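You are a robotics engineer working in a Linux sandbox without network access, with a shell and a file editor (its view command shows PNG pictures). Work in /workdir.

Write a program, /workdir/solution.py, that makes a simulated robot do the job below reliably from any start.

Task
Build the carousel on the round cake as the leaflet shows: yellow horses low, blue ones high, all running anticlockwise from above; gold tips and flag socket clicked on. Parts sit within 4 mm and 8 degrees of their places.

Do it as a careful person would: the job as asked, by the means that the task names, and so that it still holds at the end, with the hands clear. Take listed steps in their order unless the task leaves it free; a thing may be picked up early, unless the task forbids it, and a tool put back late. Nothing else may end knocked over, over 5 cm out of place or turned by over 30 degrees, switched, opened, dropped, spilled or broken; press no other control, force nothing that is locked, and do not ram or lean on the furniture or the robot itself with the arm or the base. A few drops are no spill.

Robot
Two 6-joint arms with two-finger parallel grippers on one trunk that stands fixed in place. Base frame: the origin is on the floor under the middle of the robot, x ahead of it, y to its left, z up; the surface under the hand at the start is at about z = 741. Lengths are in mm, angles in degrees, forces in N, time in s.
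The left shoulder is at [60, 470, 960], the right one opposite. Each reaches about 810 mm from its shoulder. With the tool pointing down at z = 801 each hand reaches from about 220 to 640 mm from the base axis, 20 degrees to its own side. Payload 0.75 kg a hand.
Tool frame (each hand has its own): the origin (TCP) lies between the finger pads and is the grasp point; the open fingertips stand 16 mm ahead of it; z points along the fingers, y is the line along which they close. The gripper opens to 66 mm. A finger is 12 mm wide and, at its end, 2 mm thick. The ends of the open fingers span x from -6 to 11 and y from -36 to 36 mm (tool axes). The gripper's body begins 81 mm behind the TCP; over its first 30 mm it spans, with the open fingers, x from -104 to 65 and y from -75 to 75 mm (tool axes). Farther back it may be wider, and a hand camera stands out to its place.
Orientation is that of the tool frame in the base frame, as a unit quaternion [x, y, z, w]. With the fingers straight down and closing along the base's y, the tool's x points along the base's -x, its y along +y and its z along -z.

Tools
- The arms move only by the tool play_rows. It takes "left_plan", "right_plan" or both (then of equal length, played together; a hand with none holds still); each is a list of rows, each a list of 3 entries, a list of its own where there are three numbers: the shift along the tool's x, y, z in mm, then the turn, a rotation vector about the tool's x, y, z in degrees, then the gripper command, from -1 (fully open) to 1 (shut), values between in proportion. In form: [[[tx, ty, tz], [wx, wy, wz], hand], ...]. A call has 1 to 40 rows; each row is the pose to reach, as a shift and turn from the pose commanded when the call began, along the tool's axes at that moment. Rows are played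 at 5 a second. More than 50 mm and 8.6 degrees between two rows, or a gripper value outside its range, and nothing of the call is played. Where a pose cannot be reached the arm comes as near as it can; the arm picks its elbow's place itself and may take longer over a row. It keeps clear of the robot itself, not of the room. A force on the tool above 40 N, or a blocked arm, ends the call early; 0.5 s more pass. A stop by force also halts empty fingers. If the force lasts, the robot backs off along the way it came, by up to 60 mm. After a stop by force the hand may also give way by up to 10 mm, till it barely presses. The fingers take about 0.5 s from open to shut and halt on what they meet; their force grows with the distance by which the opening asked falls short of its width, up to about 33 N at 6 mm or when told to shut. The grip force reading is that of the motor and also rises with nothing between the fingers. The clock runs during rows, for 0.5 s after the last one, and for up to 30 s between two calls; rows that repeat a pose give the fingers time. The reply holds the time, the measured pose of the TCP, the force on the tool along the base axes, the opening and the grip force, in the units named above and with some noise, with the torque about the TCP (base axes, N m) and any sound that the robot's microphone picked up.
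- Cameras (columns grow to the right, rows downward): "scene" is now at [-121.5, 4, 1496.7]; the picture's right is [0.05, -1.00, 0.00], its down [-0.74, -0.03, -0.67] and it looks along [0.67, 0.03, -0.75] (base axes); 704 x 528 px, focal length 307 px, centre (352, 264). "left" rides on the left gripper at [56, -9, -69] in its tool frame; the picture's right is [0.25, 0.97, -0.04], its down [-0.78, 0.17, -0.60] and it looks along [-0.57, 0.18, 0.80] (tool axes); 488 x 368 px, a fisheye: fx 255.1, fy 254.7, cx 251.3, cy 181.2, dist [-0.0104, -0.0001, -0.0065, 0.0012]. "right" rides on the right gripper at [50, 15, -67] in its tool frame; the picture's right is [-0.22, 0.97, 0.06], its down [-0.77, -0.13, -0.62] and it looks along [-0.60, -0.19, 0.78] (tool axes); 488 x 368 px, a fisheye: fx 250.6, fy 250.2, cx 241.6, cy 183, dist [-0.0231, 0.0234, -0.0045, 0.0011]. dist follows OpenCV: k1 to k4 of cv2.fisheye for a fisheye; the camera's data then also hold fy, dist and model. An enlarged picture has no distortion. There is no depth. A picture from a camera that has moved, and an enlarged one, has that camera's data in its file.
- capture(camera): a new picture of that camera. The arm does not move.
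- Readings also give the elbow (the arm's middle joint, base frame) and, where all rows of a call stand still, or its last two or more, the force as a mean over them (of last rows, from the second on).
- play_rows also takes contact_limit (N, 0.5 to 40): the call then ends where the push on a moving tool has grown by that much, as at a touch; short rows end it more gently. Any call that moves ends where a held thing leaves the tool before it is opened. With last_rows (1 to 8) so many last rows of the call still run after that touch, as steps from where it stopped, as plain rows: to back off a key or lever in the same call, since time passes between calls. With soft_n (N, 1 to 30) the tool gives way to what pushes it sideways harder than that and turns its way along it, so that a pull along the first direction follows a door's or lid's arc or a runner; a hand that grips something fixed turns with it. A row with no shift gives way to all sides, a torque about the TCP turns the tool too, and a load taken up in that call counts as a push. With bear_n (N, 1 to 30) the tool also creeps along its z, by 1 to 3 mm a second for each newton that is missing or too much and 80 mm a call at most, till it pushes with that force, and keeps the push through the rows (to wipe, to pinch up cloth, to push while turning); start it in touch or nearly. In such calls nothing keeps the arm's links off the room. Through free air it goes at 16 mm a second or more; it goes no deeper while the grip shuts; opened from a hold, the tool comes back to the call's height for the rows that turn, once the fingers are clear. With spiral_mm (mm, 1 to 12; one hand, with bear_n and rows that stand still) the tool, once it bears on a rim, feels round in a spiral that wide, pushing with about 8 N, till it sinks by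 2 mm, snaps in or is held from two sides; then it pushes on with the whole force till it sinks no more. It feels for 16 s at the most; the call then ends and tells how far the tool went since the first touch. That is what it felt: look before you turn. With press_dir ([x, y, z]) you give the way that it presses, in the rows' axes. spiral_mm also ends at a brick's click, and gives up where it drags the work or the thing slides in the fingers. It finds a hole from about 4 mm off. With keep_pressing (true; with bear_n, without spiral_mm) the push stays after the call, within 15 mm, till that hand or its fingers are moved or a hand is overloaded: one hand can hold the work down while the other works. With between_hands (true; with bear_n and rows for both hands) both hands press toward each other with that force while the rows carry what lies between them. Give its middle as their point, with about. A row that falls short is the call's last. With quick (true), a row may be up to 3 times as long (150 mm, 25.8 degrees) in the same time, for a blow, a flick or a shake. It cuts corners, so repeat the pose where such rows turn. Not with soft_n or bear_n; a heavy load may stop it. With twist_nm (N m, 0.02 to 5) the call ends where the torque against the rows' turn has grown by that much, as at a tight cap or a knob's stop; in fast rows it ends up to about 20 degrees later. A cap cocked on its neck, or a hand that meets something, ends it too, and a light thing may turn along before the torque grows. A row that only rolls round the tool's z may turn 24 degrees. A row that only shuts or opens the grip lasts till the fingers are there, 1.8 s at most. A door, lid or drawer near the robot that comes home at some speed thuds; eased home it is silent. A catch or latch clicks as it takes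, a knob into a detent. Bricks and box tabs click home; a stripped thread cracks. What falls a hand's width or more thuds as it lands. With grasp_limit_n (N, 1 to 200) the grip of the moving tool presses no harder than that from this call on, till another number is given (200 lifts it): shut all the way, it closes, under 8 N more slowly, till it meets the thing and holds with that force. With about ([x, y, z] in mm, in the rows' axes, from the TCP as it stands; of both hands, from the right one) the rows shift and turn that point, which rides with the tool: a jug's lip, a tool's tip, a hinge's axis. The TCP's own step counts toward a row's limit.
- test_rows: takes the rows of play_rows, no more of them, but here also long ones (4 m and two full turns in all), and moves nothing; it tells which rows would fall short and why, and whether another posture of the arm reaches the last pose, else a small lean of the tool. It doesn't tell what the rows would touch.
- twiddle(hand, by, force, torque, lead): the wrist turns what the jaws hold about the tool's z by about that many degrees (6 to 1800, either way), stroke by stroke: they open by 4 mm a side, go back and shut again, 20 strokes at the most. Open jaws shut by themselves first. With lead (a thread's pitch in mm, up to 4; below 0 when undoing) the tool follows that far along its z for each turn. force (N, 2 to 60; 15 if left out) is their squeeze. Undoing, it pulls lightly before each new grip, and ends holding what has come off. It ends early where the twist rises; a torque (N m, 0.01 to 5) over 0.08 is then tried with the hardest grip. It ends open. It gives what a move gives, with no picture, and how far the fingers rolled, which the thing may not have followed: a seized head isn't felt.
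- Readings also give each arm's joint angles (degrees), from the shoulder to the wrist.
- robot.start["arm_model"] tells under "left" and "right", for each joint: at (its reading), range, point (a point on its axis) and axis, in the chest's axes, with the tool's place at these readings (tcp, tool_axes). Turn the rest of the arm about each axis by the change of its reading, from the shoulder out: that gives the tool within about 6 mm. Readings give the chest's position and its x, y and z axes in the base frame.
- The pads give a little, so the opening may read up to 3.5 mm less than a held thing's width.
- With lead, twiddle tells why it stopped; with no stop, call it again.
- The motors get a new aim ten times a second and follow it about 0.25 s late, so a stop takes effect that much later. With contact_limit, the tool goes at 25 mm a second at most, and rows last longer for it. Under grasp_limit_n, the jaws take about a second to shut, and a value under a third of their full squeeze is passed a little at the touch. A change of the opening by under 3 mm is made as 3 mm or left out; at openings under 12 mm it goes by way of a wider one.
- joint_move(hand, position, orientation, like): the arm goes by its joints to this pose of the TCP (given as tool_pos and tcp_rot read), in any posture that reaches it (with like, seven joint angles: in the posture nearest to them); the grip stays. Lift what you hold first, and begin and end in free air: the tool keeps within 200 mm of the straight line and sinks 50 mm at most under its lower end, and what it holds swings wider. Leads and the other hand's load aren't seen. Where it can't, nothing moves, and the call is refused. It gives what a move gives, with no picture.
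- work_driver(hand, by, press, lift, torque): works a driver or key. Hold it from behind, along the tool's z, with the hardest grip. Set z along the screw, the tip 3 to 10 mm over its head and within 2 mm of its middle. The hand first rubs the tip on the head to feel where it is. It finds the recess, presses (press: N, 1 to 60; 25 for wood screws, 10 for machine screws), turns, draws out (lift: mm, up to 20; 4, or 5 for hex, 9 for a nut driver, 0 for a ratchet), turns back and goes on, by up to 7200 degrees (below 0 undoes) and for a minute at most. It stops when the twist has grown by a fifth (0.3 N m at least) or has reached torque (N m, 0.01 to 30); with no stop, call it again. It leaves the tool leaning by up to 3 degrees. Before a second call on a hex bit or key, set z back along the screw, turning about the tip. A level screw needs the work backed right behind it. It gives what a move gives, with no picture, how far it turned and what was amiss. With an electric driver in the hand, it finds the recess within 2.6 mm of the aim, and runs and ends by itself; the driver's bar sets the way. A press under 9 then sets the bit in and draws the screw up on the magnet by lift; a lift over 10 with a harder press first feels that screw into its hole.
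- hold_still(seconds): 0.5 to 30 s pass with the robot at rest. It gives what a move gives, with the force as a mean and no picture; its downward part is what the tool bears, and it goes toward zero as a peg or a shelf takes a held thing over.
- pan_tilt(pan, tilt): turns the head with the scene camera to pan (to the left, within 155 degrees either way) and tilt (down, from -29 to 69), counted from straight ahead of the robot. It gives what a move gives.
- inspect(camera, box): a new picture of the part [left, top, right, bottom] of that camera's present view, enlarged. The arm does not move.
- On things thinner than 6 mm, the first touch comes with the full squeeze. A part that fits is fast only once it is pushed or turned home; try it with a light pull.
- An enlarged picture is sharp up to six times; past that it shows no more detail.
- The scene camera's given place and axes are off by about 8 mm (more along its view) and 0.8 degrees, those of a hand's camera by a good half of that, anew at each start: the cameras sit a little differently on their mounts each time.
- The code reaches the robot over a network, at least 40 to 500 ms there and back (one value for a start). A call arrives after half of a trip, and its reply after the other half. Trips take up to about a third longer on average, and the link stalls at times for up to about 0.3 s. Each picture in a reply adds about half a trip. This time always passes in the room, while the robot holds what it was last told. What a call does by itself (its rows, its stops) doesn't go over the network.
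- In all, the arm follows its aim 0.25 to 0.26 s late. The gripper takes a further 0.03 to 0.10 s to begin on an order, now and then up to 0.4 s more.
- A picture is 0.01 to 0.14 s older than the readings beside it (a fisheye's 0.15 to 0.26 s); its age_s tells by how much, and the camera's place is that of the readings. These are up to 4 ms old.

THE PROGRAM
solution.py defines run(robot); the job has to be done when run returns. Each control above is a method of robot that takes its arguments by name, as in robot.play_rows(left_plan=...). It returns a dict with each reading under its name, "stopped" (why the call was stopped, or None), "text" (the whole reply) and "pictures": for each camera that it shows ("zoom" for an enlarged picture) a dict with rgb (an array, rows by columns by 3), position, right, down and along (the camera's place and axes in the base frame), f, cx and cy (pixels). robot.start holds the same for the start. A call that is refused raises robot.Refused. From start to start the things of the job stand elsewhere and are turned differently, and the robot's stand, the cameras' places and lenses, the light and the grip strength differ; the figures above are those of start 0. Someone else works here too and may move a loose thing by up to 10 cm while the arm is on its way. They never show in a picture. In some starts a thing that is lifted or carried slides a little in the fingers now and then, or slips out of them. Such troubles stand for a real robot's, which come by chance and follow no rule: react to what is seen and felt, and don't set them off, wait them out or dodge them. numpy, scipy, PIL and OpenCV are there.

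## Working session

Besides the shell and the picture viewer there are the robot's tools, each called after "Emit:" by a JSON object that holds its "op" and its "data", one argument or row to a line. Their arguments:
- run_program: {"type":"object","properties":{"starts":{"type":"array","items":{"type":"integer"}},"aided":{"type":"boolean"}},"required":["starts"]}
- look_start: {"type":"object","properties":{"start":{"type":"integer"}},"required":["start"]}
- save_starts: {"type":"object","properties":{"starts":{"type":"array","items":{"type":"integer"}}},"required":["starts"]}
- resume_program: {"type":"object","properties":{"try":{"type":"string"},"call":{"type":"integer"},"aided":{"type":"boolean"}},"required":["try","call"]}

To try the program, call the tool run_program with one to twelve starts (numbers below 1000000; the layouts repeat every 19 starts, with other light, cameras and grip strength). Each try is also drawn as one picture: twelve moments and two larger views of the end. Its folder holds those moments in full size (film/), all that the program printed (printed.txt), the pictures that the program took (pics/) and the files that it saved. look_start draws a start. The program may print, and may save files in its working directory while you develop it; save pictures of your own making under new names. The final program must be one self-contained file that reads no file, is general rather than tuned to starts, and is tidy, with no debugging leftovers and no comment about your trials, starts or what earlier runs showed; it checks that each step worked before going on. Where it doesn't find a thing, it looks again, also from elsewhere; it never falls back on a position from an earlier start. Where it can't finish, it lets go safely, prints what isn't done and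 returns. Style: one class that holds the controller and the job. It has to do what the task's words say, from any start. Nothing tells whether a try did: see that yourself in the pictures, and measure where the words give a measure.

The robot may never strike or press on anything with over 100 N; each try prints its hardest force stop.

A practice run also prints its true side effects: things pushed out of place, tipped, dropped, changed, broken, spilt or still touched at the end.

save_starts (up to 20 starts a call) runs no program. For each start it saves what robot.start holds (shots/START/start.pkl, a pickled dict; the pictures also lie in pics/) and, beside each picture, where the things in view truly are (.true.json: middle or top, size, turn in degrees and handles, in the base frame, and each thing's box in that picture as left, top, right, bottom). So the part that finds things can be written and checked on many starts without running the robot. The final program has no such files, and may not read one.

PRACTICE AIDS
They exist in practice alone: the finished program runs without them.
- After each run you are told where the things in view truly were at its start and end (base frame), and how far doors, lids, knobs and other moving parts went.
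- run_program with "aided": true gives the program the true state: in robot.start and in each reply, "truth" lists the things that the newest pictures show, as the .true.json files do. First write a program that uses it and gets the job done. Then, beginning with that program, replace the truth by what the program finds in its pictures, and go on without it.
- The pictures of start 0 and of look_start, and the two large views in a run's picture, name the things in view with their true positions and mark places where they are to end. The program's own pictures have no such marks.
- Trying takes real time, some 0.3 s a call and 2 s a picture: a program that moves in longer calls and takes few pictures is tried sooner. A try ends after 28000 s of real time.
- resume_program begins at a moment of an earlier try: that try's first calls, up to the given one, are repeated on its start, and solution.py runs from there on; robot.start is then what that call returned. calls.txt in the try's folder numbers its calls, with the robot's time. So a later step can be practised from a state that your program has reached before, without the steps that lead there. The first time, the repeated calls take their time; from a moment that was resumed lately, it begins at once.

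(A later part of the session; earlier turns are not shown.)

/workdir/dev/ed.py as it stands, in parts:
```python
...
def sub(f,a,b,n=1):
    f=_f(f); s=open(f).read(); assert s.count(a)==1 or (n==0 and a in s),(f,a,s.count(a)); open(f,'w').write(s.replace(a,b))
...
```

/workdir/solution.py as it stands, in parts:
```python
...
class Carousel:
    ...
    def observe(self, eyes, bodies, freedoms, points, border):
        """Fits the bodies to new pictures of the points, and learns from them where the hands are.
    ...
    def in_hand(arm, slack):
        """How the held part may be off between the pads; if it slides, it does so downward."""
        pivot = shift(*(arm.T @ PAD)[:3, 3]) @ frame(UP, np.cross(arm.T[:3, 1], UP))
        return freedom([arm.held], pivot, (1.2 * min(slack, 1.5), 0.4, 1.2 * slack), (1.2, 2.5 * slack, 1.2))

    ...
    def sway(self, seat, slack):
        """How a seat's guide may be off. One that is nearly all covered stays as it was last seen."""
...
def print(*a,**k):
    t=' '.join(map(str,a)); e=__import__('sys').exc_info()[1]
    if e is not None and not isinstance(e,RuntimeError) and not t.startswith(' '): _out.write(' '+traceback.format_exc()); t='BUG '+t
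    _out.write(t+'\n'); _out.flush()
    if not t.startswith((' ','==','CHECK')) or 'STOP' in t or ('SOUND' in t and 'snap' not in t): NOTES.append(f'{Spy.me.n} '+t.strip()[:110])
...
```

```bash
cd /workdir; cat src/*.py > solution.py; python -m py_compile solution.py; wc solution.py; grep -n "open(\|pickle\|truth\|np.save\|imwrite\|import \|TODO\|debug\|^class " solution.py; awk '{ if (length($0)>140) print FILENAME": "FNR": "length($0) }' solution.py; python - <<'E'
import ast,re,collections
src=open('/workdir/solution.py').read()
t=ast.parse(src)
words=collections.Counter(re.findall(r'[A-Za-z_]\w*',src))
for n in ast.walk(t):
    if isinstance(n,(ast.FunctionDef,)) and words[n.name]<2: print('unused fn',n.name)
    if isinstance(n,ast.Name) and isinstance(n.ctx,ast.Store) and words[n.id]<2: print('unused name',n.id,n.lineno)
    if isinstance(n,ast.Attribute) and isinstance(n.ctx,ast.Store) and words[n.attr]<2: print('unused attr',n.attr,n.lineno)
    if isinstance(n,ast.alias) and words[(n.asname or n.name)]<2: print('unused import',n.name)
for f in ast.walk(t):
    if isinstance(f,ast.FunctionDef):
        loads={n.id for n in ast.walk(f) if isinstance(n,ast.Name) and isinstance(n.ctx,ast.Load)}
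        for n in ast.walk(f):
            if isinstance(n,ast.Name) and isinstance(n.ctx,ast.Store) and n.id not in loads and n.id!='_': print('unused local',f.name,n.id,n.lineno)
        for a in f.args.args:
            if a.arg not in loads: print('unused arg',f.name,a.arg)
E
sed -n 1,170p solution.py
```

```text
  2109  13890 114855 solution.py
2:from itertools import product
3:from types import SimpleNamespace as Record
5:import cv2
6:import numpy as np
7:from numpy.linalg import inv, norm
8:from scipy import ndimage
9:from scipy.optimize import least_squares, linear_sum_assignment
10:from scipy.spatial import ConvexHull
11:from scipy.spatial.distance import cdist
12:from scipy.spatial.transform import Rotation
151:# What parts the readings from the truth: joint offsets, joint gains, flex, lean of the base, set of the hand.
769:class Carousel:
solution.py: 1758: 143
unused fn __init__
"""Builds the carousel on the cake with two soft arms, guided by their cameras."""
from itertools import product
from types import SimpleNamespace as Record

import cv2
import numpy as np
from numpy.linalg import inv, norm
from scipy import ndimage
from scipy.optimize import least_squares, linear_sum_assignment
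from scipy.spatial import ConvexHull
from scipy.spatial.distance import cdist
from scipy.spatial.transform import Rotation


def require(condition, trouble):
    if not condition:
        raise RuntimeError(trouble)


def without(things, *left_out):
    return [thing for thing in things if not any(thing is other for other in left_out)]


# ---------------------------------------------------------------- poses (4 x 4; mm, degrees)

UP = np.array([0.0, 0.0, 1.0])


def pose(axes=np.eye(3), place=(0, 0, 0)):
    T = np.eye(4)
    T[:3, :3], T[:3, 3] = axes, place
    return T


def shift(x=0.0, y=0.0, z=0.0):
    return pose(place=(x, y, z))


def turn(axis, angle):
    i, j = {"x": (1, 2), "y": (2, 0), "z": (0, 1)}[axis]
    c, s = np.cos(np.radians(angle)), np.sin(np.radians(angle))
    T = np.eye(4)
    T[i, i], T[i, j], T[j, i], T[j, j] = c, -s, s, c
    return T


def apply(T, points):
    return np.asarray(points, float) @ T[:3, :3].T + T[:3, 3]


def nudged(T, step):
    """T shifted by step[:3] and turned about its own origin by step[3:], in the outer frame."""
    return pose(Rotation.from_rotvec(step[3:], degrees=True).as_matrix() @ T[:3, :3], T[:3, 3] + step[:3])


def difference(A, B):
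    """The step that nudges B onto A."""
    return np.r_[A[:3, 3] - B[:3, 3], Rotation.from_matrix(A[:3, :3] @ B[:3, :3].T).as_rotvec(degrees=True)]


def unit(v):
    return v / (norm(v, axis=-1, keepdims=True) + 1e-12)


def frame(z, x):
    """The rotation whose z axis is z and whose x axis is nearest to x."""
    z = unit(np.asarray(z, float))
    y = unit(np.cross(z, x))
    return pose(np.column_stack([np.cross(y, z), y, z]))


def bearing(v):
    return np.degrees(np.arctan2(v[1], v[0]))


def wrapped(angle, period=360):
    return (angle + period / 2) % period - period / 2


def circle(radius, z, angles):
    a = np.radians(angles)
    return np.stack(np.broadcast_arrays(radius * np.cos(a), radius * np.sin(a), z), -1)


# ---------------------------------------------------------------- the arms

HANDS = ("left", "right")
SHOULDER = {"left": np.array([60, 470, 960.0]), "right": np.array([60, -470, 960.0])}
JOINT_SIGN = {"left": np.array([-1, 1, 1, -1, 1, -1.0]), "right": np.ones(6)}
UPPER_ARM, FOREARM, WRIST_TO_TCP, ELBOW_BEND, WRIST_REACH = 305.85, 300.0, 199.75, 11.227, 602.0
JOINT_LOW = np.array([-120, -85, 24, -165, 10, -170])
JOINT_HIGH = np.array([120, 67, 165, 165, 121, 170])
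FRICTION = np.array([0.3, 0.73, 0.55, 0.2, 0.17, 0.35])
STIFFNESS = np.radians([70, 228, 235, 50, 95, 10])  # N m per degree
PARKED = np.array([0, -35, 110, 0, 100, 0.0])


def links(hand, q):
    """The frames at the shoulder, the elbow, the wrist and the TCP."""
    shoulder = shift(*SHOULDER[hand]) @ turn("z", q[0])
    elbow = shoulder @ turn("y", q[1] + ELBOW_BEND) @ shift(z=UPPER_ARM) @ turn("y", q[2] - ELBOW_BEND)
    wrist = elbow @ shift(z=FOREARM) @ turn("z", q[3])
    return shoulder, elbow, wrist, wrist @ turn("y", q[4]) @ shift(z=WRIST_TO_TCP) @ turn("z", q[5])


def tool_pose(hand, q):
    return links(hand, q)[3]


def jacobian(hand, q):
    """The tool's step for one degree of each joint."""
    shoulder, elbow, wrist, tool = links(hand, q)
    joints = [(shoulder, 2), (shoulder, 1), (elbow, 1), (wrist, 2), (wrist, 1), (tool, 2)]
    axes = np.array([T[:3, i] for T, i in joints])
    levers = np.array([tool[:3, 3] - T[:3, 3] for T, _ in joints])
    return np.c_[np.radians(np.cross(axes, levers)), axes].T


def joints_for(hand, T):
    """The joint angles for a tool pose; beyond its reach the arm is stretched out."""
    w = T[:3, 3] - T[:3, 2] * WRIST_TO_TCP - SHOULDER[hand]
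    fold = np.arccos(np.clip((w @ w - UPPER_ARM ** 2 - FOREARM ** 2) / (2 * UPPER_ARM * FOREARM), -1, 1))
    lean = np.arctan2(np.hypot(w[0], w[1]), w[2]) - np.arctan2(FOREARM * np.sin(fold), UPPER_ARM + FOREARM * np.cos(fold))
    M = (turn("z", bearing(w)) @ turn("y", np.degrees(lean + fold))).T @ T
    wrist = np.arctan2(M[1, 2], M[0, 2]), np.arccos(np.clip(M[2, 2], -1, 1)), np.arctan2(M[2, 1], -M[2, 0])
    return np.degrees([np.arctan2(w[1], w[0]), lean, fold, *wrist]) + [0, -ELBOW_BEND, ELBOW_BEND, 0, 0, 0]


def within_reach(hand, T):
    """The pose T, drawn in toward the shoulder as far as the arm's length needs."""
    w = T[:3, 3] - T[:3, 2] * WRIST_TO_TCP - SHOULDER[hand]
    excess = norm(w[:2]) - np.sqrt(max(WRIST_REACH ** 2 - w[2] ** 2, 0))
    return shift(*-max(excess, 0) * unit(w[:2])) @ T


def joint_room(q):
    """How many degrees the tightest joint is from the end of its working range; those of a stretched elbow count half."""
    return min(((q - JOINT_LOW) * [1, 1, 0.5, 1, 1, 1]).min(), (JOINT_HIGH - q).min())


def sag(hand, q):
    """How far the arm's own weight turns each joint beyond its command."""
    shoulder, elbow, wrist, tool = links(hand, q)
    out = shoulder[:3, 0]
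    upper, fore, tip = np.sin(np.radians(q[1] + ELBOW_BEND)), elbow[:3, 2] @ out, tool[:3, 2] @ out
    moment = np.cross(tool[:3, 2] - 0.2 * tool[:3, 0], -UP)
    return np.array([0, 0.85 * upper + 0.6 * fore + 0.25 * tip, 0.55 * fore + 0.33 * tip,
                     0.6 * moment @ wrist[:3, 2], 0.5 * moment @ wrist[:3, 1], 0])


# What parts the readings from the truth: joint offsets, joint gains, flex, lean of the base, set of the hand.
FLAW_SPREAD = np.r_[1, 0.7, 0.7, 2, 1.2, 2, [0.3] * 6, 0.1, 0.3, 0.3, [0.7] * 3, [0.3] * 3]


def true_pose(hand, q, flaws):
    bent = q + flaws[:6] + flaws[6:12] * np.radians(q - [0, 0, 90, 0, 70, 0]) + flaws[12] * sag(hand, q)
    base = shift(*SHOULDER[hand]) @ turn("x", flaws[13]) @ turn("y", flaws[14]) @ shift(*-SHOULDER[hand])
    return base @ tool_pose(hand, bent) @ nudged(np.eye(4), flaws[15:])


JOINT_PLAY = np.array([0.1, 0.08, 0.08, 0.25, 0.08, 0.25])
# Views of the cake for the calibration: swing from the line of the shoulder, dip, distance, roll.
CALIBRATION_VIEWS = [(0, 45, 380, 0), (0, 35, 450, 0), (-25, 40, 420, -50), (-25, 48, 370, 40), (0, 50, 340, 110), (25, 45, 370, 60),
                     (25, 40, 400, -30), (0, 50, 340, -90), (-30, 45, 290, 0), (0, 42, 240, 0), (30, 45, 290, 0)]


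# ---------------------------------------------------------------- pictures

def tones_of(rgb):
    """Log red/green, log blue/green and log brightness: the first two hardly change with the shade."""
```

```bash
cd /workdir; sed -n 1752,1762p solution.py; grep -n "#" solution.py | grep -v -- "-----"; ls runs | tail -5
```

```text
        """Measures the held part and its guide. Gives the part's foot as seen from the guide's top."""
        arm, part, guide = reach.arm, reach.arm.held, seat.guide.part
        eyes = [arm, self.other(arm)] + ([None] if reach.blind or seat.kind in ("column", "pole", "canopy") else [])
        is_pole, last_seen, grasp = seat.kind == "pole", guide.T, arm.grasp
        for slack in (1, 3, 8) if is_pole else (1, 3):
            points = np.r_[[self.top_of(guide) - 10 * UP], self.points_of(part)[self.skins[part.kind][:, 2] < 55]]
            seen, guide_seen = self.observe(eyes, [part, guide], [self.in_hand(arm, slack), self.sway(seat, slack)], points, 10 * slack) > 0.55
            if norm((self.top_of(guide) - seat.T[:3, 3])[:2]) > GUIDE_PLAY:
                guide.T = last_seen
                break
            is_sure = seen[1] and seen.sum() > 1 or slack > 1 and seen[is_pole:].any()
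94:STIFFNESS = np.radians([70, 228, 235, 50, 95, 10])  # N m per degree
151:# What parts the readings from the truth: joint offsets, joint gains, flex, lean of the base, set of the hand.
162:# Views of the cake for the calibration: swing from the line of the shoulder, dip, distance, roll.
362:# Body, neck, head, ear, tail and legs, each between two discs (x, height, radius); the horse runs along x.
367:# How far a fallen horse is pitched when it rests on its nose, its tail, its back or its head.
416:# The hands stay out of the room beside the robot, and out of that behind the cake, where the leaflet leans.
422:# Of the left and the right board: the holes that parts stand in, and the pegs (x, y, height).
427:# How many there are of each part; the large ones come first, since they explain most of a picture.
430:# These two are much alike from afar, but a spacer is redder and does not glint: degrees of that, and how they speak against each.
440:# Hue (the bearing of the first two tones), its spread, and the saturations at which a colour begins and is certain.
452:    if colour == "pink":  # Glaring light bleaches it.
499:    # The body's foot shows against what it stands on.
553:    # The few points that alone tell of a motion, like the end of a rod, are heard more often.
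620:                    # The whole outline may be seen a little too wide or too narrow.
721:# Where the pads take a part: x, height, its width there, and the azimuths from which the fingers may come.
726:# The same for a part that lies on its side, and how far the fingertips may then reach past that point.
732:# Under the canopy, the open fingers come in almost level, round a horse's tail or nose: the point, the azimuth, the tilt.
920:            # A pole looks the same all along, so its end has to fit as well.
1293:            # The colour does not always tell how a part is turned.
1449:        # The flag points 45 degrees clockwise of a blue horse; either pair may be blue, so it is laid toward the right arm.
1880:            self.parts.append(self.lost.pop())  # What slips out here may well have dropped into its seat.
045_start93
045_start94
045_start95
045_start96
045_start97
```

```bash
cd /workdir; cat dev/ed.py; cat > dev/e1.py <<'E'
from ed import *
sub('q','''            seen, guide_seen = self.observe(eyes, [part, guide], [self.in_hand(arm, slack), self.sway(seat, slack)], points, 10 * slack) > 0.55
''','''            freedoms = [self.in_hand(arm, slack), self.sway(seat, slack)]
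            seen, guide_seen = self.observe(eyes, [part, guide], freedoms, points, 10 * slack) > 0.55
''')
E
cd dev; python e1.py; cd ..; cat src/*.py > solution.py; python -m py_compile solution.py; md5sum solution.py; awk '{ if (length($0)>132) print FNR": "length($0) }' solution.py | wc -l
```

```text
import os; os.chdir('/workdir/src')
import glob
def _f(f): return glob.glob(f+'_*.py')[0] if len(f)==1 else f
def sub(f,a,b,n=1):
    f=_f(f); s=open(f).read(); assert s.count(a)==1 or (n==0 and a in s),(f,a,s.count(a)); open(f,'w').write(s.replace(a,b))
def between(f,a,b,new):
    f=_f(f); s=open(f).read(); i=s.index(a); j=s.index(b,i+1) if b else len(s); open(f,'w').write(s[:i]+new+s[j:])
9b456a053f4979b618d314aff141d9cb  solution.py
17
```

Emit:
{"op": "run_program", "data": {
  "starts": [200,201,202,203,204,205,206,207,208,209]
}}

```text
start 200: the program ran to its end; ended at 1859 s after 1035 calls; force stops 0; side effects: none; picture: runs/046_start200/film.png
truly, at the start (base frame, mm): round mint cake middle [502.0, 51.0, 788.0], turned -4.0 degrees; striped column middle [449.0, -168.0, 847.0], turned 164.0 degrees; carousel pole middle [579.0, 501.0, 827.0], turned -61.0 degrees; short spacer middle [481.0, 435.0, 780.0], turned 53.0 degrees; sugar horse middle [357.0, 473.0, 796.0], turned -3.0 degrees; carousel pole middle [578.0, 443.0, 827.0], turned -105.0 degrees; tall spacer middle [514.0, 472.0, 790.0], turned 127.0 degrees; sugar horse middle [408.0, 459.0, 796.0], turned -90.0 degrees; carousel pole middle [577.0, 383.0, 827.0], turned -89.0 degrees; short spacer middle [513.0, 379.0, 780.0], turned -36.0 degrees; sugar horse middle [371.0, 357.0, 796.0], turned -127.0 degrees; carousel pole middle [576.0, 325.0, 827.0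], turned -93.0 degrees; tall spacer middle [487.0, 349.0, 790.0], turned 136.0 degrees; sugar horse middle [425.0, 377.0, 796.0], turned 66.0 degrees; carousel canopy middle [571.0, -232.0, 795.0], turned 16.0 degrees; sugar flag middle [451.0, -338.0, 781.0], turned -89.0 degrees
truly, at the end (base frame, mm): round mint cake middle [502.0, 51.0, 788.0], turned -4.0 degrees; striped column middle [502.0, 51.0, 880.0], turned 111.0 degrees; carousel pole middle [461.0, 98.0, 861.0], turned -98.0 degrees; short spacer middle [550.0, 93.0, 828.0], turned 45.0 degrees; sugar horse middle [551.0, 92.0, 858.0], turned 129.0 degrees; carousel pole middle [550.0, 93.0, 861.0], turned 141.0 degrees; tall spacer middle [545.0, 2.0, 838.0], turned -139.0 degrees; sugar horse middle [460.0, 99.0, 878.0], turned -137.0 degrees; carousel pole middle [545.0, 2.0, 861.0], turned -106.0 degrees; short spacer middle [454.0, 8.0, 828.0], turned 154.0 degrees; sugar horse middle [454.0, 8.0, 858.0], turned -51.0 degrees; carousel pole middle [455.0, 8.0, 861.0], turned -38.0 degrees; tall spacer middle [460.0, 98.0, 838.0], turned 11.0 degrees; sugar horse middle [544.0, 2.0, 878.0], turned 41.0 degrees; carousel canopy middle [503.0, 50.0, 937.0], turned 87.0 degrees; sugar flag middle [502.0, 47.0, 1003.0], turned -93.0 degrees
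canopy: the canopy slipped out of the fingers
The carousel is built.

start 201: the program ran to its end; ended at 1647 s after 1027 calls; force stops 0; side effects: none; picture: runs/046_start201/film.png
truly, at the start (base frame, mm): round mint cake middle [428.0, -76.0, 783.0], turned -12.0 degrees; striped column middle [337.0, -275.0, 840.0], turned 91.0 degrees; carousel pole middle [545.0, 342.0, 822.0], turned -89.0 degrees; short spacer middle [271.0, -299.0, 776.0], turned 101.0 degrees; sugar horse middle [387.0, 329.0, 792.0], turned -82.0 degrees; carousel pole middle [547.0, 281.0, 822.0], turned -89.0 degrees; tall spacer middle [472.0, 322.0, 786.0], turned 54.0 degrees; sugar horse middle [315.0, 187.0, 792.0], turned -102.0 degrees; carousel pole middle [547.0, 224.0, 822.0], turned -89.0 degrees; short spacer middle [451.0, 271.0, 776.0], turned -65.0 degrees; sugar horse middle [345.0, 314.0, 792.0], turned -68.0 degrees; carousel pole middle [543.0, 173.0, 822.0], turned -98.0 degrees; tall spacer middle [481.0, 155.0, 786.0], turned -155.0 degrees; sugar horse middle [397.0, 220.0, 792.0], turned -166.0 degrees; carousel canopy middle [453.0, -341.0, 790.0], turned -1.0 degrees; sugar flag middle [359.0, -438.0, 777.0], turned -82.0 degrees
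truly, at the end (base frame, mm): round mint cake middle [428.0, -76.0, 783.0], turned -12.0 degrees; striped column middle [428.0, -76.0, 872.0], turned 136.0 degrees; carousel pole middle [481.0, -44.0, 854.0], turned -87.0 degrees; short spacer middle [377.0, -110.0, 823.0], turned -16.0 degrees; sugar horse middle [377.0, -109.0, 851.0], turned -59.0 degrees; carousel pole middle [377.0, -109.0, 854.0], turned -67.0 degrees; tall spacer middle [461.0, -129.0, 832.0], turned -12.0 degrees; sugar horse middle [397.0, -24.0, 870.0], turned -149.0 degrees; carousel pole middle [461.0, -129.0, 854.0], turned -158.0 degrees; short spacer middle [481.0, -43.0, 823.0], turned -1.0 degrees; sugar horse middle [481.0, -44.0, 851.0], turned 123.0 degrees; carousel pole middle [396.0, -24.0, 854.0], turned -114.0 degrees; tall spacer middle [396.0, -25.0, 832.0], turned -173.0 degrees; sugar horse middle [460.0, -129.0, 870.0], turned 34.0 degrees; carousel canopy middle [429.0, -77.0, 928.0], turned 76.0 degrees; sugar flag middle [429.0, -72.0, 991.0], turned 78.0 degrees
The carousel is built.

start 202: the program ran to its end; ended at 1660 s after 962 calls; force stops 0; side effects: none; picture: runs/046_start202/film.png
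truly, at the start (base frame, mm): round mint cake middle [427.0, 48.0, 774.0], turned 159.0 degrees; striped column middle [448.0, -208.0, 833.0], turned 169.0 degrees; carousel pole middle [515.0, 481.0, 814.0], turned -83.0 degrees; short spacer middle [467.0, 414.0, 766.0], turned -162.0 degrees; sugar horse middle [393.0, 304.0, 782.0], turned 177.0 degrees; carousel pole middle [521.0, 420.0, 814.0], turned -104.0 degrees; tall spacer middle [443.0, 456.0, 776.0], turned 17.0 degrees; sugar horse middle [313.0, 293.0, 782.0], turned -20.0 degrees; carousel pole middle [529.0, 363.0, 814.0], turned -83.0 degrees; short spacer middle [450.0, 329.0, 766.0], turned 28.0 degrees; sugar horse middle [369.0, 411.0, 782.0], turned -50.0 degrees; carousel pole middle [537.0, 304.0, 814.0], turned -83.0 degrees; tall spacer middle [460.0, 275.0, 776.0], turned 1.0 degrees; sugar horse middle [312.0, 415.0, 782.0], turned 98.0 degrees; carousel canopy middle [563.0, -273.0, 781.0], turned 124.0 degrees; sugar flag middle [436.0, -380.0, 767.0], turned -81.0 degrees
truly, at the end (base frame, mm): round mint cake middle [427.0, 48.0, 774.0], turned 159.0 degrees; striped column middle [427.0, 48.0, 867.0], turned -82.0 degrees; short spacer middle [486.0, 73.0, 815.0], turned -107.0 degrees; sugar horse middle [368.0, 22.0, 845.0], turned -67.0 degrees; carousel pole middle [453.0, -10.0, 847.0], turned -119.0 degrees; tall spacer middle [401.0, 107.0, 825.0], turned 171.0 degrees; sugar horse middle [454.0, -10.0, 865.0], turned 24.0 degrees; carousel pole middle [368.0, 22.0, 847.0], turned -29.0 degrees; short spacer middle [369.0, 23.0, 815.0], turned 122.0 degrees; sugar horse middle [486.0, 73.0, 845.0], turned 116.0 degrees; carousel pole middle [486.0, 74.0, 847.0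], turned 166.0 degrees; tall spacer middle [453.0, -10.0, 825.0], turned -46.0 degrees; sugar horse middle [401.0, 107.0, 865.0], turned -156.0 degrees; carousel canopy middle [428.0, 48.0, 925.0], turned 69.0 degrees; sugar flag middle [429.0, 51.0, 991.0], turned 71.0 degrees; pole tip middle [402.0, 106.0, 921.0], turned -11.0 degrees
The carousel is built.

start 203: the program ran to its end; ended at 1640 s after 993 calls; force stops 0; side effects: none; picture: runs/046_start203/film.png
truly, at the start (base frame, mm): round mint cake middle [443.0, -8.0, 776.0], turned -65.0 degrees; striped column middle [429.0, -189.0, 836.0], turned -40.0 degrees; carousel pole middle [576.0, 396.0, 817.0], turned -82.0 degrees; short spacer middle [466.0, 346.0, 769.0], turned -172.0 degrees; sugar horse middle [349.0, 431.0, 785.0], turned -40.0 degrees; carousel pole middle [553.0, 340.0, 817.0], turned -151.0 degrees; tall spacer middle [509.0, 406.0, 779.0], turned -48.0 degrees; sugar horse middle [300.0, 315.0, 785.0], turned 116.0 degrees; carousel pole middle [539.0, 278.0, 817.0], turned -107.0 degrees; short spacer middle [477.0, 311.0, 769.0], turned -141.0 degrees; sugar horse middle [442.0, 394.0, 785.0], turned -142.0 degrees; carousel pole middle [517.0, 224.0, 817.0], turned -74.0 degrees; tall spacer middle [430.0, 231.0, 779.0], turned 62.0 degrees; sugar horse middle [382.0, 308.0, 785.0], turned -178.0 degrees; carousel canopy middle [521.0, -288.0, 784.0], turned -59.0 degrees; sugar flag middle [409.0, -360.0, 770.0], turned -79.0 degrees
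truly, at the end (base frame, mm): round mint cake middle [443.0, -8.0, 776.0], turned -65.0 degrees; striped column middle [443.0, -7.0, 870.0], turned -1.0 degrees; carousel pole middle [382.0, 13.0, 851.0], turned -121.0 degrees; short spacer middle [505.0, -30.0, 818.0], turned -91.0 degrees; sugar horse middle [505.0, -30.0, 848.0], turned 71.0 degrees; carousel pole middle [505.0, -30.0, 851.0], turned 103.0 degrees; tall spacer middle [420.0, -68.0, 828.0], turned 10.0 degrees; sugar horse middle [465.0, 52.0, 868.0], turned 161.0 degrees; carousel pole middle [465.0, 52.0, 851.0], turned 149.0 degrees; short spacer middle [382.0, 14.0, 818.0], turned 167.0 degrees; sugar horse middle [382.0, 14.0, 848.0], turned -110.0 degrees; carousel pole middle [420.0, -68.0, 851.0], turned -121.0 degrees; tall spacer middle [465.0, 52.0, 828.0], turned -57.0 degrees; sugar horse middle [419.0, -69.0, 868.0], turned -20.0 degrees; carousel canopy middle [443.0, -8.0, 928.0], turned 25.0 degrees; sugar flag middle [447.0, -6.0, 996.0], turned 26.0 degrees
The carousel is built.

start 204: the program ran to its end; ended at 2086 s after 1220 calls; force stops 0; side effects: none; picture: runs/046_start204/film.png
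truly, at the start (base frame, mm): round mint cake middle [450.0, 7.0, 776.0], turned 168.0 degrees; striped column middle [435.0, -228.0, 833.0], turned 63.0 degrees; carousel pole middle [504.0, 442.0, 815.0], turned -82.0 degrees; short spacer middle [370.0, -328.0, 769.0], turned 5.0 degrees; sugar horse middle [315.0, 328.0, 784.0], turned 102.0 degrees; carousel pole middle [533.0, 393.0, 815.0], turned -60.0 degrees; tall spacer middle [417.0, 404.0, 778.0], turned 164.0 degrees; sugar horse middle [389.0, 208.0, 784.0], turned 93.0 degrees; carousel pole middle [560.0, 343.0, 815.0], turned -55.0 degrees; short spacer middle [335.0, -370.0, 769.0], turned 177.0 degrees; sugar horse middle [394.0, 344.0, 784.0], turned -41.0 degrees; carousel pole middle [589.0, 294.0, 815.0], turned -82.0 degrees; tall spacer middle [527.0, 242.0, 778.0], turned -31.0 degrees; sugar horse middle [472.0, 239.0, 784.0], turned -128.0 degrees; carousel canopy middle [530.0, -324.0, 783.0], turned 102.0 degrees; sugar flag middle [411.0, -392.0, 770.0], turned -102.0 degrees
truly, at the end (base frame, mm): round mint cake middle [450.0, 6.0, 776.0], turned 168.0 degrees; striped column middle [450.0, 7.0, 866.0], turned 41.0 degrees; carousel pole middle [397.0, -28.0, 847.0], turned -91.0 degrees; short spacer middle [501.0, 40.0, 816.0], turned 45.0 degrees; sugar horse middle [502.0, 40.0, 845.0], turned 121.0 degrees; carousel pole middle [416.0, 58.0, 847.0], turned -77.0 degrees; tall spacer middle [416.0, 58.0, 825.0], turned 148.0 degrees; sugar horse middle [485.0, -47.0, 864.0], turned 32.0 degrees; carousel pole middle [501.0, 40.0, 847.0], turned 180.0 degrees; short spacer middle [397.0, -28.0, 816.0], turned -111.0 degrees; sugar horse middle [397.0, -28.0, 845.0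], turned -57.0 degrees; carousel pole middle [485.0, -46.0, 847.0], turned -90.0 degrees; tall spacer middle [484.0, -46.0, 825.0], turned -32.0 degrees; sugar horse middle [416.0, 59.0, 864.0], turned -146.0 degrees; carousel canopy middle [450.0, 6.0, 922.0], turned 78.0 degrees; sugar flag middle [450.0, 3.0, 986.0], turned -102.0 degrees
The carousel is built.

start 205: the program ran to its end; ended at 2025 s after 1113 calls; force stops 0; side effects: none; picture: runs/046_start205/film.png
truly, at the start (base frame, mm): round mint cake middle [574.0, 4.0, 786.0], turned -98.0 degrees; striped column middle [466.0, -225.0, 845.0], turned 61.0 degrees; carousel pole middle [660.0, 462.0, 826.0], turned -66.0 degrees; short spacer middle [579.0, 381.0, 778.0], turned -147.0 degrees; sugar horse middle [443.0, 396.0, 795.0], turned -105.0 degrees; carousel pole middle [657.0, 400.0, 826.0], turned -126.0 degrees; tall spacer middle [608.0, 441.0, 788.0], turned 155.0 degrees; sugar horse middle [507.0, 444.0, 795.0], turned -28.0 degrees; carousel pole middle [664.0, 337.0, 826.0], turned -88.0 degrees; short spacer middle [587.0, 337.0, 778.0], turned -35.0 degrees; sugar horse middle [527.0, 303.0, 795.0], turned -99.0 degrees; carousel pole middle [661.0, 280.0, 826.0], turned -85.0 degrees; tall spacer middle [583.0, 305.0, 788.0], turned -98.0 degrees; sugar horse middle [439.0, 301.0, 795.0], turned 81.0 degrees; carousel canopy middle [597.0, -295.0, 793.0], turned 117.0 degrees; sugar flag middle [491.0, -396.0, 779.0], turned -82.0 degrees
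truly, at the end (base frame, mm): round mint cake middle [574.0, 4.0, 786.0], turned -98.0 degrees; striped column middle [574.0, 4.0, 879.0], turned 131.0 degrees; carousel pole middle [534.0, 55.0, 860.0], turned -137.0 degrees; short spacer middle [522.0, -36.0, 827.0], turned -79.0 degrees; sugar horse middle [523.0, -35.0, 857.0], turned -52.0 degrees; carousel pole middle [625.0, 43.0, 860.0], turned 162.0 degrees; tall spacer middle [613.0, -48.0, 837.0], turned 71.0 degrees; sugar horse middle [534.0, 55.0, 877.0], turned -141.0 degrees; carousel pole middle [614.0, -48.0, 860.0], turned -155.0 degrees; short spacer middle [626.0, 43.0, 827.0], turned -2.0 degrees; sugar horse middle [626.0, 43.0, 857.0], turned 128.0 degrees; carousel pole middle [522.0, -35.0, 860.0], turned -87.0 degrees; tall spacer middle [534.0, 55.0, 837.0], turned -81.0 degrees; sugar horse middle [613.0, -49.0, 877.0], turned 41.0 degrees; carousel canopy middle [574.0, 3.0, 937.0], turned 83.0 degrees; sugar flag middle [574.0, 8.0, 1005.0], turned 86.0 degrees
The carousel is built.

start 206: the program ran to its end; ended at 1875 s after 1000 calls; force stops 0; side effects: none; picture: runs/046_start206/film.png
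truly, at the start (base frame, mm): round mint cake middle [442.0, 17.0, 776.0], turned 149.0 degrees; striped column middle [375.0, -245.0, 834.0], turned -166.0 degrees; carousel pole middle [520.0, 452.0, 815.0], turned -97.0 degrees; short spacer middle [439.0, 377.0, 769.0], turned -96.0 degrees; sugar horse middle [310.0, 358.0, 785.0], turned 112.0 degrees; carousel pole middle [528.0, 395.0, 815.0], turned -82.0 degrees; tall spacer middle [456.0, 415.0, 779.0], turned -128.0 degrees; sugar horse middle [363.0, 384.0, 785.0], turned -71.0 degrees; carousel pole middle [535.0, 333.0, 815.0], turned -114.0 degrees; short spacer middle [455.0, 337.0, 769.0], turned 174.0 degrees; sugar horse middle [324.0, 287.0, 785.0], turned -156.0 degrees; carousel pole middle [547.0, 281.0, 815.0], turned -55.0 degrees; tall spacer middle [479.0, 286.0, 779.0], turned -2.0 degrees; sugar horse middle [411.0, 288.0, 785.0], turned -59.0 degrees; carousel canopy middle [481.0, -302.0, 783.0], turned -54.0 degrees; sugar flag middle [384.0, -411.0, 770.0], turned -88.0 degrees
truly, at the end (base frame, mm): round mint cake middle [442.0, 17.0, 776.0], turned 149.0 degrees; striped column middle [442.0, 16.0, 866.0], turned 128.0 degrees; carousel pole middle [428.0, 78.0, 848.0], turned -124.0 degrees; short spacer middle [382.0, 3.0, 816.0], turned -143.0 degrees; sugar horse middle [381.0, 4.0, 845.0], turned -78.0 degrees; carousel pole middle [455.0, -44.0, 848.0], turned -110.0 degrees; tall spacer middle [428.0, 78.0, 826.0], turned -151.0 degrees; sugar horse middle [428.0, 78.0, 864.0], turned -165.0 degrees; carousel pole middle [381.0, 4.0, 848.0], turned -155.0 degrees; short spacer middle [502.0, 31.0, 816.0], turned -49.0 degrees; sugar horse middle [502.0, 31.0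, 845.0], turned 104.0 degrees; carousel pole middle [502.0, 31.0, 848.0], turned -155.0 degrees; tall spacer middle [456.0, -44.0, 826.0], turned 82.0 degrees; sugar horse middle [455.0, -44.0, 864.0], turned 14.0 degrees; carousel canopy middle [442.0, 17.0, 922.0], turned 57.0 degrees; sugar flag middle [444.0, 20.0, 987.0], turned 59.0 degrees
The carousel is built.

start 207: the program ran to its end; ended at 1640 s after 1021 calls; force stops 0; side effects: none; picture: runs/046_start207/film.png
truly, at the start (base frame, mm): round mint cake middle [388.0, 33.0, 789.0], turned 61.0 degrees; striped column middle [405.0, -226.0, 848.0], turned -36.0 degrees; carousel pole middle [654.0, 362.0, 829.0], turned -109.0 degrees; short spacer middle [534.0, 334.0, 782.0], turned 153.0 degrees; sugar horse middle [425.0, 394.0, 798.0], turned -42.0 degrees; carousel pole middle [634.0, 308.0, 829.0], turned -95.0 degrees; tall spacer middle [592.0, 375.0, 791.0], turned 114.0 degrees; sugar horse middle [492.0, 383.0, 798.0], turned -76.0 degrees; carousel pole middle [616.0, 251.0, 829.0], turned -109.0 degrees; short spacer middle [534.0, 266.0, 782.0], turned -116.0 degrees; sugar horse middle [465.0, 270.0, 798.0], turned -52.0 degrees; carousel pole middle [596.0, 196.0, 829.0], turned -107.0 degrees; tall spacer middle [509.0, 234.0, 791.0], turned 177.0 degrees; sugar horse middle [393.0, 304.0, 798.0], turned 13.0 degrees; carousel canopy middle [435.0, -370.0, 796.0], turned 166.0 degrees; sugar flag middle [311.0, -367.0, 783.0], turned -124.0 degrees
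truly, at the end (base frame, mm): round mint cake middle [388.0, 33.0, 789.0], turned 61.0 degrees; striped column middle [388.0, 33.0, 881.0], turned 17.0 degrees; carousel pole middle [406.0, -28.0, 862.0], turned -73.0 degrees; short spacer middle [326.0, 16.0, 830.0], turned 58.0 degrees; sugar horse middle [327.0, 16.0, 859.0], turned -73.0 degrees; tall spacer middle [406.0, -28.0, 839.0], turned 170.0 degrees; sugar horse middle [405.0, -28.0, 879.0], turned 16.0 degrees; carousel pole middle [327.0, 16.0, 862.0], turned -72.0 degrees; sugar horse middle [450.0, 49.0, 859.0], turned 105.0 degrees; tall spacer middle [371.0, 95.0, 839.0], turned -70.0 degrees; sugar horse middle [371.0, 95.0, 879.0], turned -160.0 degrees; carousel canopy middle [389.0, 34.0, 938.0], turned -119.0 degrees; sugar flag middle [386.0, 32.0, 1005.0], turned -120.0 degrees; pole tip middle [369.0, 95.0, 935.0], turned 17.0 degrees; pole tip middle [450.0, 49.0, 935.0], turned -124.0 degrees; pole tip middle [328.0, 15.0, 935.0], turned 163.0 degrees
blue horse: the blue horse has slid in the fingers
The carousel is built.

start 208: the program ran to its end; ended at 1771 s after 1068 calls; force stops 0; side effects: none; picture: runs/046_start208/film.png
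truly, at the start (base frame, mm): round mint cake middle [485.0, -72.0, 777.0], turned 16.0 degrees; striped column middle [407.0, -303.0, 837.0], turned -164.0 degrees; carousel pole middle [623.0, 326.0, 818.0], turned -92.0 degrees; short spacer middle [525.0, 277.0, 770.0], turned 19.0 degrees; sugar horse middle [387.0, 290.0, 786.0], turned 5.0 degrees; carousel pole middle [621.0, 262.0, 818.0], turned -92.0 degrees; tall spacer middle [525.0, 338.0, 780.0], turned -52.0 degrees; sugar horse middle [387.0, 194.0, 786.0], turned -17.0 degrees; carousel pole middle [620.0, 203.0, 818.0], turned -119.0 degrees; short spacer middle [530.0, 189.0, 770.0], turned -102.0 degrees; sugar horse middle [471.0, 194.0, 786.0], turned -162.0 degrees; carousel pole middle [613.0, 147.0, 818.0], turned -92.0 degrees; tall spacer middle [522.0, 131.0, 780.0], turned 0.0 degrees; sugar horse middle [468.0, 311.0, 786.0], turned -134.0 degrees; carousel canopy middle [533.0, -366.0, 785.0], turned 123.0 degrees; sugar flag middle [424.0, -475.0, 771.0], turned -85.0 degrees
truly, at the end (base frame, mm): round mint cake middle [485.0, -72.0, 777.0], turned 16.0 degrees; striped column middle [485.0, -72.0, 871.0], turned 113.0 degrees; carousel pole middle [516.0, -15.0, 852.0], turned -107.0 degrees; short spacer middle [428.0, -42.0, 819.0], turned -6.0 degrees; sugar horse middle [542.0, -103.0, 849.0], turned 62.0 degrees; carousel pole middle [427.0, -43.0, 852.0], turned -175.0 degrees; tall spacer middle [454.0, -130.0, 829.0], turned -13.0 degrees; sugar horse middle [454.0, -129.0, 869.0], turned -27.0 degrees; carousel pole middle [454.0, -129.0, 852.0], turned -175.0 degrees; short spacer middle [542.0, -103.0, 819.0], turned 31.0 degrees; sugar horse middle [428.0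, -42.0, 849.0], turned -119.0 degrees; carousel pole middle [542.0, -103.0, 852.0], turned -161.0 degrees; tall spacer middle [516.0, -15.0, 829.0], turned -89.0 degrees; sugar horse middle [517.0, -16.0, 869.0], turned 151.0 degrees; carousel canopy middle [485.0, -73.0, 929.0], turned -163.0 degrees; sugar flag middle [488.0, -70.0, 997.0], turned 17.0 degrees
short spacer: the short spacer is not where it was seen
The carousel is built.

start 209: the program ran to its end; ended at 1953 s after 1012 calls; force stops 0; side effects: none; picture: runs/046_start209/film.png
truly, at the start (base frame, mm): round mint cake middle [489.0, 93.0, 779.0], turned 83.0 degrees; striped column middle [442.0, -189.0, 836.0], turned 117.0 degrees; carousel pole middle [512.0, 506.0, 818.0], turned -80.0 degrees; short spacer middle [466.0, 427.0, 772.0], turned -29.0 degrees; sugar horse middle [395.0, 431.0, 788.0], turned 153.0 degrees; carousel pole middle [523.0, 446.0, 818.0], turned -80.0 degrees; tall spacer middle [466.0, 486.0, 782.0], turned 106.0 degrees; sugar horse middle [318.0, 433.0, 788.0], turned 75.0 degrees; carousel pole middle [533.0, 390.0, 818.0], turned -80.0 degrees; short spacer middle [442.0, 383.0, 772.0], turned 142.0 degrees; sugar horse middle [337.0, 332.0, 788.0], turned -50.0 degrees; carousel pole middle [537.0, 337.0, 818.0], turned -80.0 degrees; tall spacer middle [456.0, 323.0, 782.0], turned 118.0 degrees; sugar horse middle [395.0, 324.0, 788.0], turned -50.0 degrees; carousel canopy middle [571.0, -260.0, 786.0], turned 77.0 degrees; sugar flag middle [457.0, -354.0, 773.0], turned -85.0 degrees
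truly, at the end (base frame, mm): round mint cake middle [489.0, 93.0, 779.0], turned 83.0 degrees; striped column middle [489.0, 93.0, 869.0], turned 169.0 degrees; carousel pole middle [539.0, 130.0, 850.0], turned -108.0 degrees; short spacer middle [538.0, 130.0, 819.0], turned 116.0 degrees; sugar horse middle [539.0, 130.0, 848.0], turned 125.0 degrees; carousel pole middle [528.0, 44.0, 850.0], turned -103.0 degrees; tall spacer middle [528.0, 44.0, 828.0], turned 33.0 degrees; sugar horse middle [452.0, 140.0, 867.0], turned -142.0 degrees; carousel pole middle [440.0, 55.0, 850.0], turned -27.0 degrees; short spacer middle [440.0, 54.0, 819.0], turned -82.0 degrees; sugar horse middle [440.0, 55.0, 848.0], turned -54.0 degrees; carousel pole middle [452.0, 141.0, 850.0], turned 4.0 degrees; tall spacer middle [451.0, 141.0, 828.0], turned -178.0 degrees; sugar horse middle [527.0, 44.0, 867.0], turned 33.0 degrees; carousel canopy middle [490.0, 92.0, 924.0], turned 81.0 degrees; sugar flag middle [488.0, 91.0, 989.0], turned -97.0 degrees
The carousel is built.
```

```bash
cd /workdir; md5sum solution.py; ls runs/046_start200 runs/046_start200/film; for d in runs/046_start2*; do echo "== $d"; cat $d/printed.txt | cut -c1-200; done; grep -n -i "slip\|left the\|thud" runs/046_start200/calls.txt | head
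```

```text
9b456a053f4979b618d314aff141d9cb  solution.py
runs/046_start200:
calls.txt
film
film.png
pics
printed.txt
solution.py

runs/046_start200/film:
00_0s.png
01_46s.png
02_102s.png
03_159s.png
04_259s.png
05_411s.png
06_673s.png
07_835s.png
08_1029s.png
09_1269s.png
10_1569s.png
11_1859s.png
== runs/046_start200
canopy: the canopy slipped out of the fingers
The carousel is built.
== runs/046_start201
The carousel is built.
== runs/046_start202
The carousel is built.
== runs/046_start203
The carousel is built.
== runs/046_start204
The carousel is built.
== runs/046_start205
The carousel is built.
== runs/046_start206
The carousel is built.
== runs/046_start207
blue horse: the blue horse has slid in the fingers
The carousel is built.
== runs/046_start208
short spacer: the short spacer is not where it was seen
The carousel is built.
== runs/046_start209
The carousel is built.
```

View /workdir/runs/046_start200/film.png

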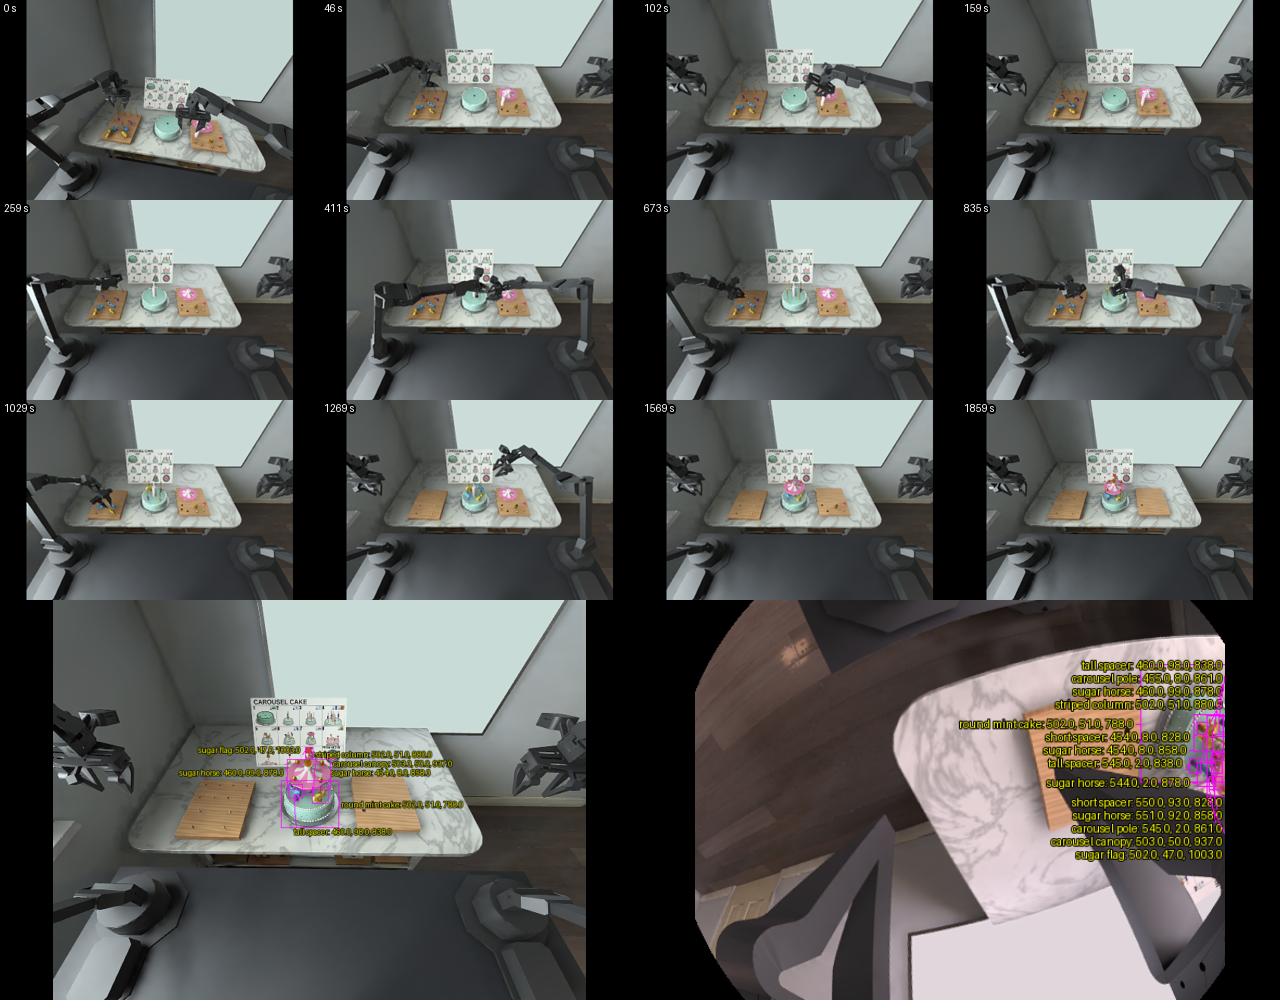

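```bash
cd /workdir; cat > dev/m46.py <<'E'
import numpy as np
# cake(x,y,z,yaw), column, horses (x,y,z,yaw), canopy, flag - copied from the run reply
R={
200:((502,51,788,-4),(502,51,880),[(551,92,858,129),(460,99,878,-137),(454,8,858,-51),(544,2,878,41)],(503,50,937,87),(502,47,1003,-93)),
201:((428,-76,783,-12),(428,-76,872),[(377,-109,851,-59),(397,-24,870,-149),(481,-44,851,123),(460,-129,870,34)],(429,-77,928,76),(429,-72,991,78)),
202:((427,48,774,159),(427,48,867),[(368,22,845,-67),(454,-10,865,24),(486,73,845,116),(401,107,865,-156)],(428,48,925,69),(429,51,991,71)),
203:((443,-8,776,-65),(443,-7,870),[(505,-30,848,71),(465,52,868,161),(382,14,848,-110),(419,-69,868,-20)],(443,-8,928,25),(447,-6,996,26)),
204:((450,6,776,168),(450,7,866),[(502,40,845,121),(485,-47,864,32),(397,-28,845,-57),(416,59,864,-146)],(450,6,922,78),(450,3,986,-102)),
205:((574,4,786,-98),(574,4,879),[(523,-35,857,-52),(534,55,877,-141),(626,43,857,128),(613,-49,877,41)],(574,3,937,83),(574,8,1005,86)),
206:((442,17,776,149),(442,16,866),[(381,4,845,-78),(428,78,864,-165),(502,31,845,104),(455,-44,864,14)],(442,17,922,57),(444,20,987,59)),
207:((388,33,789,61),(388,33,881),[(327,16,859,-73),(405,-28,879,16),(450,49,859,105),(371,95,879,-160)],(389,34,938,-119),(386,32,1005,-120)),
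208:((485,-72,777,16),(485,-72,871),[(542,-103,849,62),(454,-129,869,-27),(428,-42,849,-119),(517,-16,869,151)],(485,-73,929,-163),(488,-70,997,17)),
209:((489,93,779,83),(489,93,869),[(539,130,848,125),(452,140,867,-142),(440,55,848,-54),(527,44,867,33)],(490,92,924,81),(488,91,989,-97))}
w=lambda a,p=360:(a+p/2)%p-p/2
for s,(c,col,H,can,fl) in R.items():
    sc=(col[2]-c[2])/92; o=[]
    for h in H:
        b=np.degrees(np.arctan2(h[1]-c[1],h[0]-c[0])); nb=b-w(b-c[3]-45,90); r=np.hypot(h[0]-c[0],h[1]-c[1])
        o.append(f"r{r/sc:4.1f} t{np.radians(b-nb)*r:+.1f} z{(h[2]-c[2])/sc:.0f} y{w(h[3]-nb-90):+.0f}")
        if (h[2]-c[2])/sc>80: blue=nb
    print(s,' | '.join(o),f"|| can off{np.hypot(can[0]-c[0],can[1]-c[1]):.1f} z{(can[2]-c[2])/sc:.1f} y{w(can[3]-blue+45,180):+.0f} || flag z{(fl[2]-c[2])/sc:.1f} y{w(fl[3]-blue+45,180):+.0f}")
E
python dev/m46.py; head -5 runs/046_start200/calls.txt | cut -c1-250; for d in runs/046_start2*; do echo $d $(grep -ci click $d/calls.txt) $(ls $d/pics/*.png | wc -l) $(ls $d/pics | grep png | sort -n | tail -6 | tr '\n' ' '); done; cat dev/sm.py
```

```text
200 r63.9 t-1.2 z70 y-2 | r63.8 t+0.2 z90 y+2 | r64.4 t+1.0 z70 y-2 | r64.5 t-0.4 z90 y+0 || can off1.4 z149.0 y+1 || flag z215.0 y+1
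201 r62.8 t-0.1 z70 y-2 | r62.6 t-2.3 z90 y-2 | r64.0 t-2.0 z70 y+0 | r64.0 t-2.0 z90 y+1 || can off1.4 z149.9 y-2 || flag z215.0 y+0
202 r63.8 t-0.2 z70 y-1 | r63.3 t+1.1 z90 y+0 | r63.4 t-1.2 z70 y+2 | r63.8 t-0.2 z90 y+0 || can off1.0 z149.4 y+0 || flag z214.7 y+2
203 r64.4 t+0.5 z70 y+1 | r62.5 t-0.2 z90 y+1 | r63.5 t+0.2 z70 y+0 | r64.2 t-1.7 z90 y+0 || can off0.0 z148.8 y+0 || flag z215.3 y+1
204 r63.5 t+0.2 z71 y-2 | r64.9 t+0.5 z90 y-1 | r64.4 t-0.4 z71 y-0 | r64.4 t-0.4 z90 y+1 || can off0.0 z149.2 y+0 || flag z214.7 y+0
205 r63.5 t+0.5 z70 y+1 | r64.1 t+1.3 z90 y+2 | r64.3 t-0.1 z70 y+1 | r65.1 t-0.7 z90 y+4 || can off1.0 z149.4 y+1 || flag z216.6 y+4
206 r63.8 t-2.1 z71 y-2 | r64.0 t-1.2 z90 y+1 | r63.0 t-0.9 z71 y+0 | r63.8 t-2.1 z90 y+0 || can off0.0 z149.2 y-2 || flag z215.7 y+0
207 r63.3 t-0.5 z70 y+1 | r63.3 t-0.5 z90 y+0 | r64.0 t-1.7 z70 y-1 | r64.3 t-0.7 z90 y+4 || can off1.4 z149.0 y+0 || flag z216.0 y-1
208 r63.5 t+0.5 z70 y+1 | r63.5 t+0.5 z90 y+2 | r63.0 t+1.4 z70 y+0 | r63.1 t-0.8 z90 y+0 || can off1.0 z148.8 y+1 || flag z215.3 y+1
209 r63.6 t-1.6 z71 y-3 | r61.1 t+0.2 z90 y+0 | r63.4 t-0.2 z71 y-2 | r63.4 t-0.2 z90 y-5 || can off1.4 z148.2 y-2 || flag z214.7 y+0
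1 1.4 s joint_move
2 3.5 s joint_move
3 4.8 s pan_tilt
4 5.0 s capture
5 5.3 s capture
runs/046_start200 0 411 1083_zoom.png 1084_zoom.png 1090_zoom.png 1094_zoom.png 1095_zoom.png 1096_zoom.png
runs/046_start201 0 406 1074_zoom.png 1075_zoom.png 1080_zoom.png 1084_zoom.png 1085_zoom.png 1086_zoom.png
runs/046_start202 0 386 1009_zoom.png 1010_zoom.png 1015_zoom.png 1019_zoom.png 1020_zoom.png 1021_zoom.png
runs/046_start203 0 394 1039_zoom.png 1040_zoom.png 1045_zoom.png 1049_zoom.png 1050_zoom.png 1051_zoom.png
runs/046_start204 0 489 1271_zoom.png 1272_zoom.png 1276_zoom.png 1281_zoom.png 1282_zoom.png 1283_zoom.png
runs/046_start205 0 425 1164_zoom.png 1165_zoom.png 1170_zoom.png 1174_zoom.png 1175_zoom.png 1176_zoom.png
runs/046_start206 0 391 1050_zoom.png 1051_zoom.png 1056_zoom.png 1060_zoom.png 1061_zoom.png 1062_zoom.png
runs/046_start207 0 413 1068_zoom.png 1069_zoom.png 1072_zoom.png 1076_zoom.png 1077_zoom.png 1078_zoom.png
runs/046_start208 0 410 1118_zoom.png 1119_zoom.png 1124_zoom.png 1128_zoom.png 1129_zoom.png 1130_zoom.png
runs/046_start209 0 405 1065_zoom.png 1066_zoom.png 1069_zoom.png 1073_zoom.png 1074_zoom.png 1075_zoom.png
# several runs: sm.py scale cols run:calls ...
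from w import *
ims=[]
for a in sys.argv[3:]:
    run,sel=a.split(':')
    for k in fits(run,eval('['+sel+']')):
        vs,pairs,fr,ot,kw=refit(k); tr=fit_outlines(pairs,fr,ot,**kw); print(run,k['n'],[(getattr(t.body,'kind','?'),t.count,round(float(t.quality),2)) for t in tr])
        for v in vs:
            im=np.ascontiguousarray(upright(v,draw(v,tr))); im=cv2.resize(im,(488,488*im.shape[0]//im.shape[1])); cv2.putText(im,f"{run} {k['n']}",(5,20),0,.7,(255,0,255),2); ims.append(im)
grid(ims,cols=int(sys.argv[2]),scale=float(sys.argv[1]))
```

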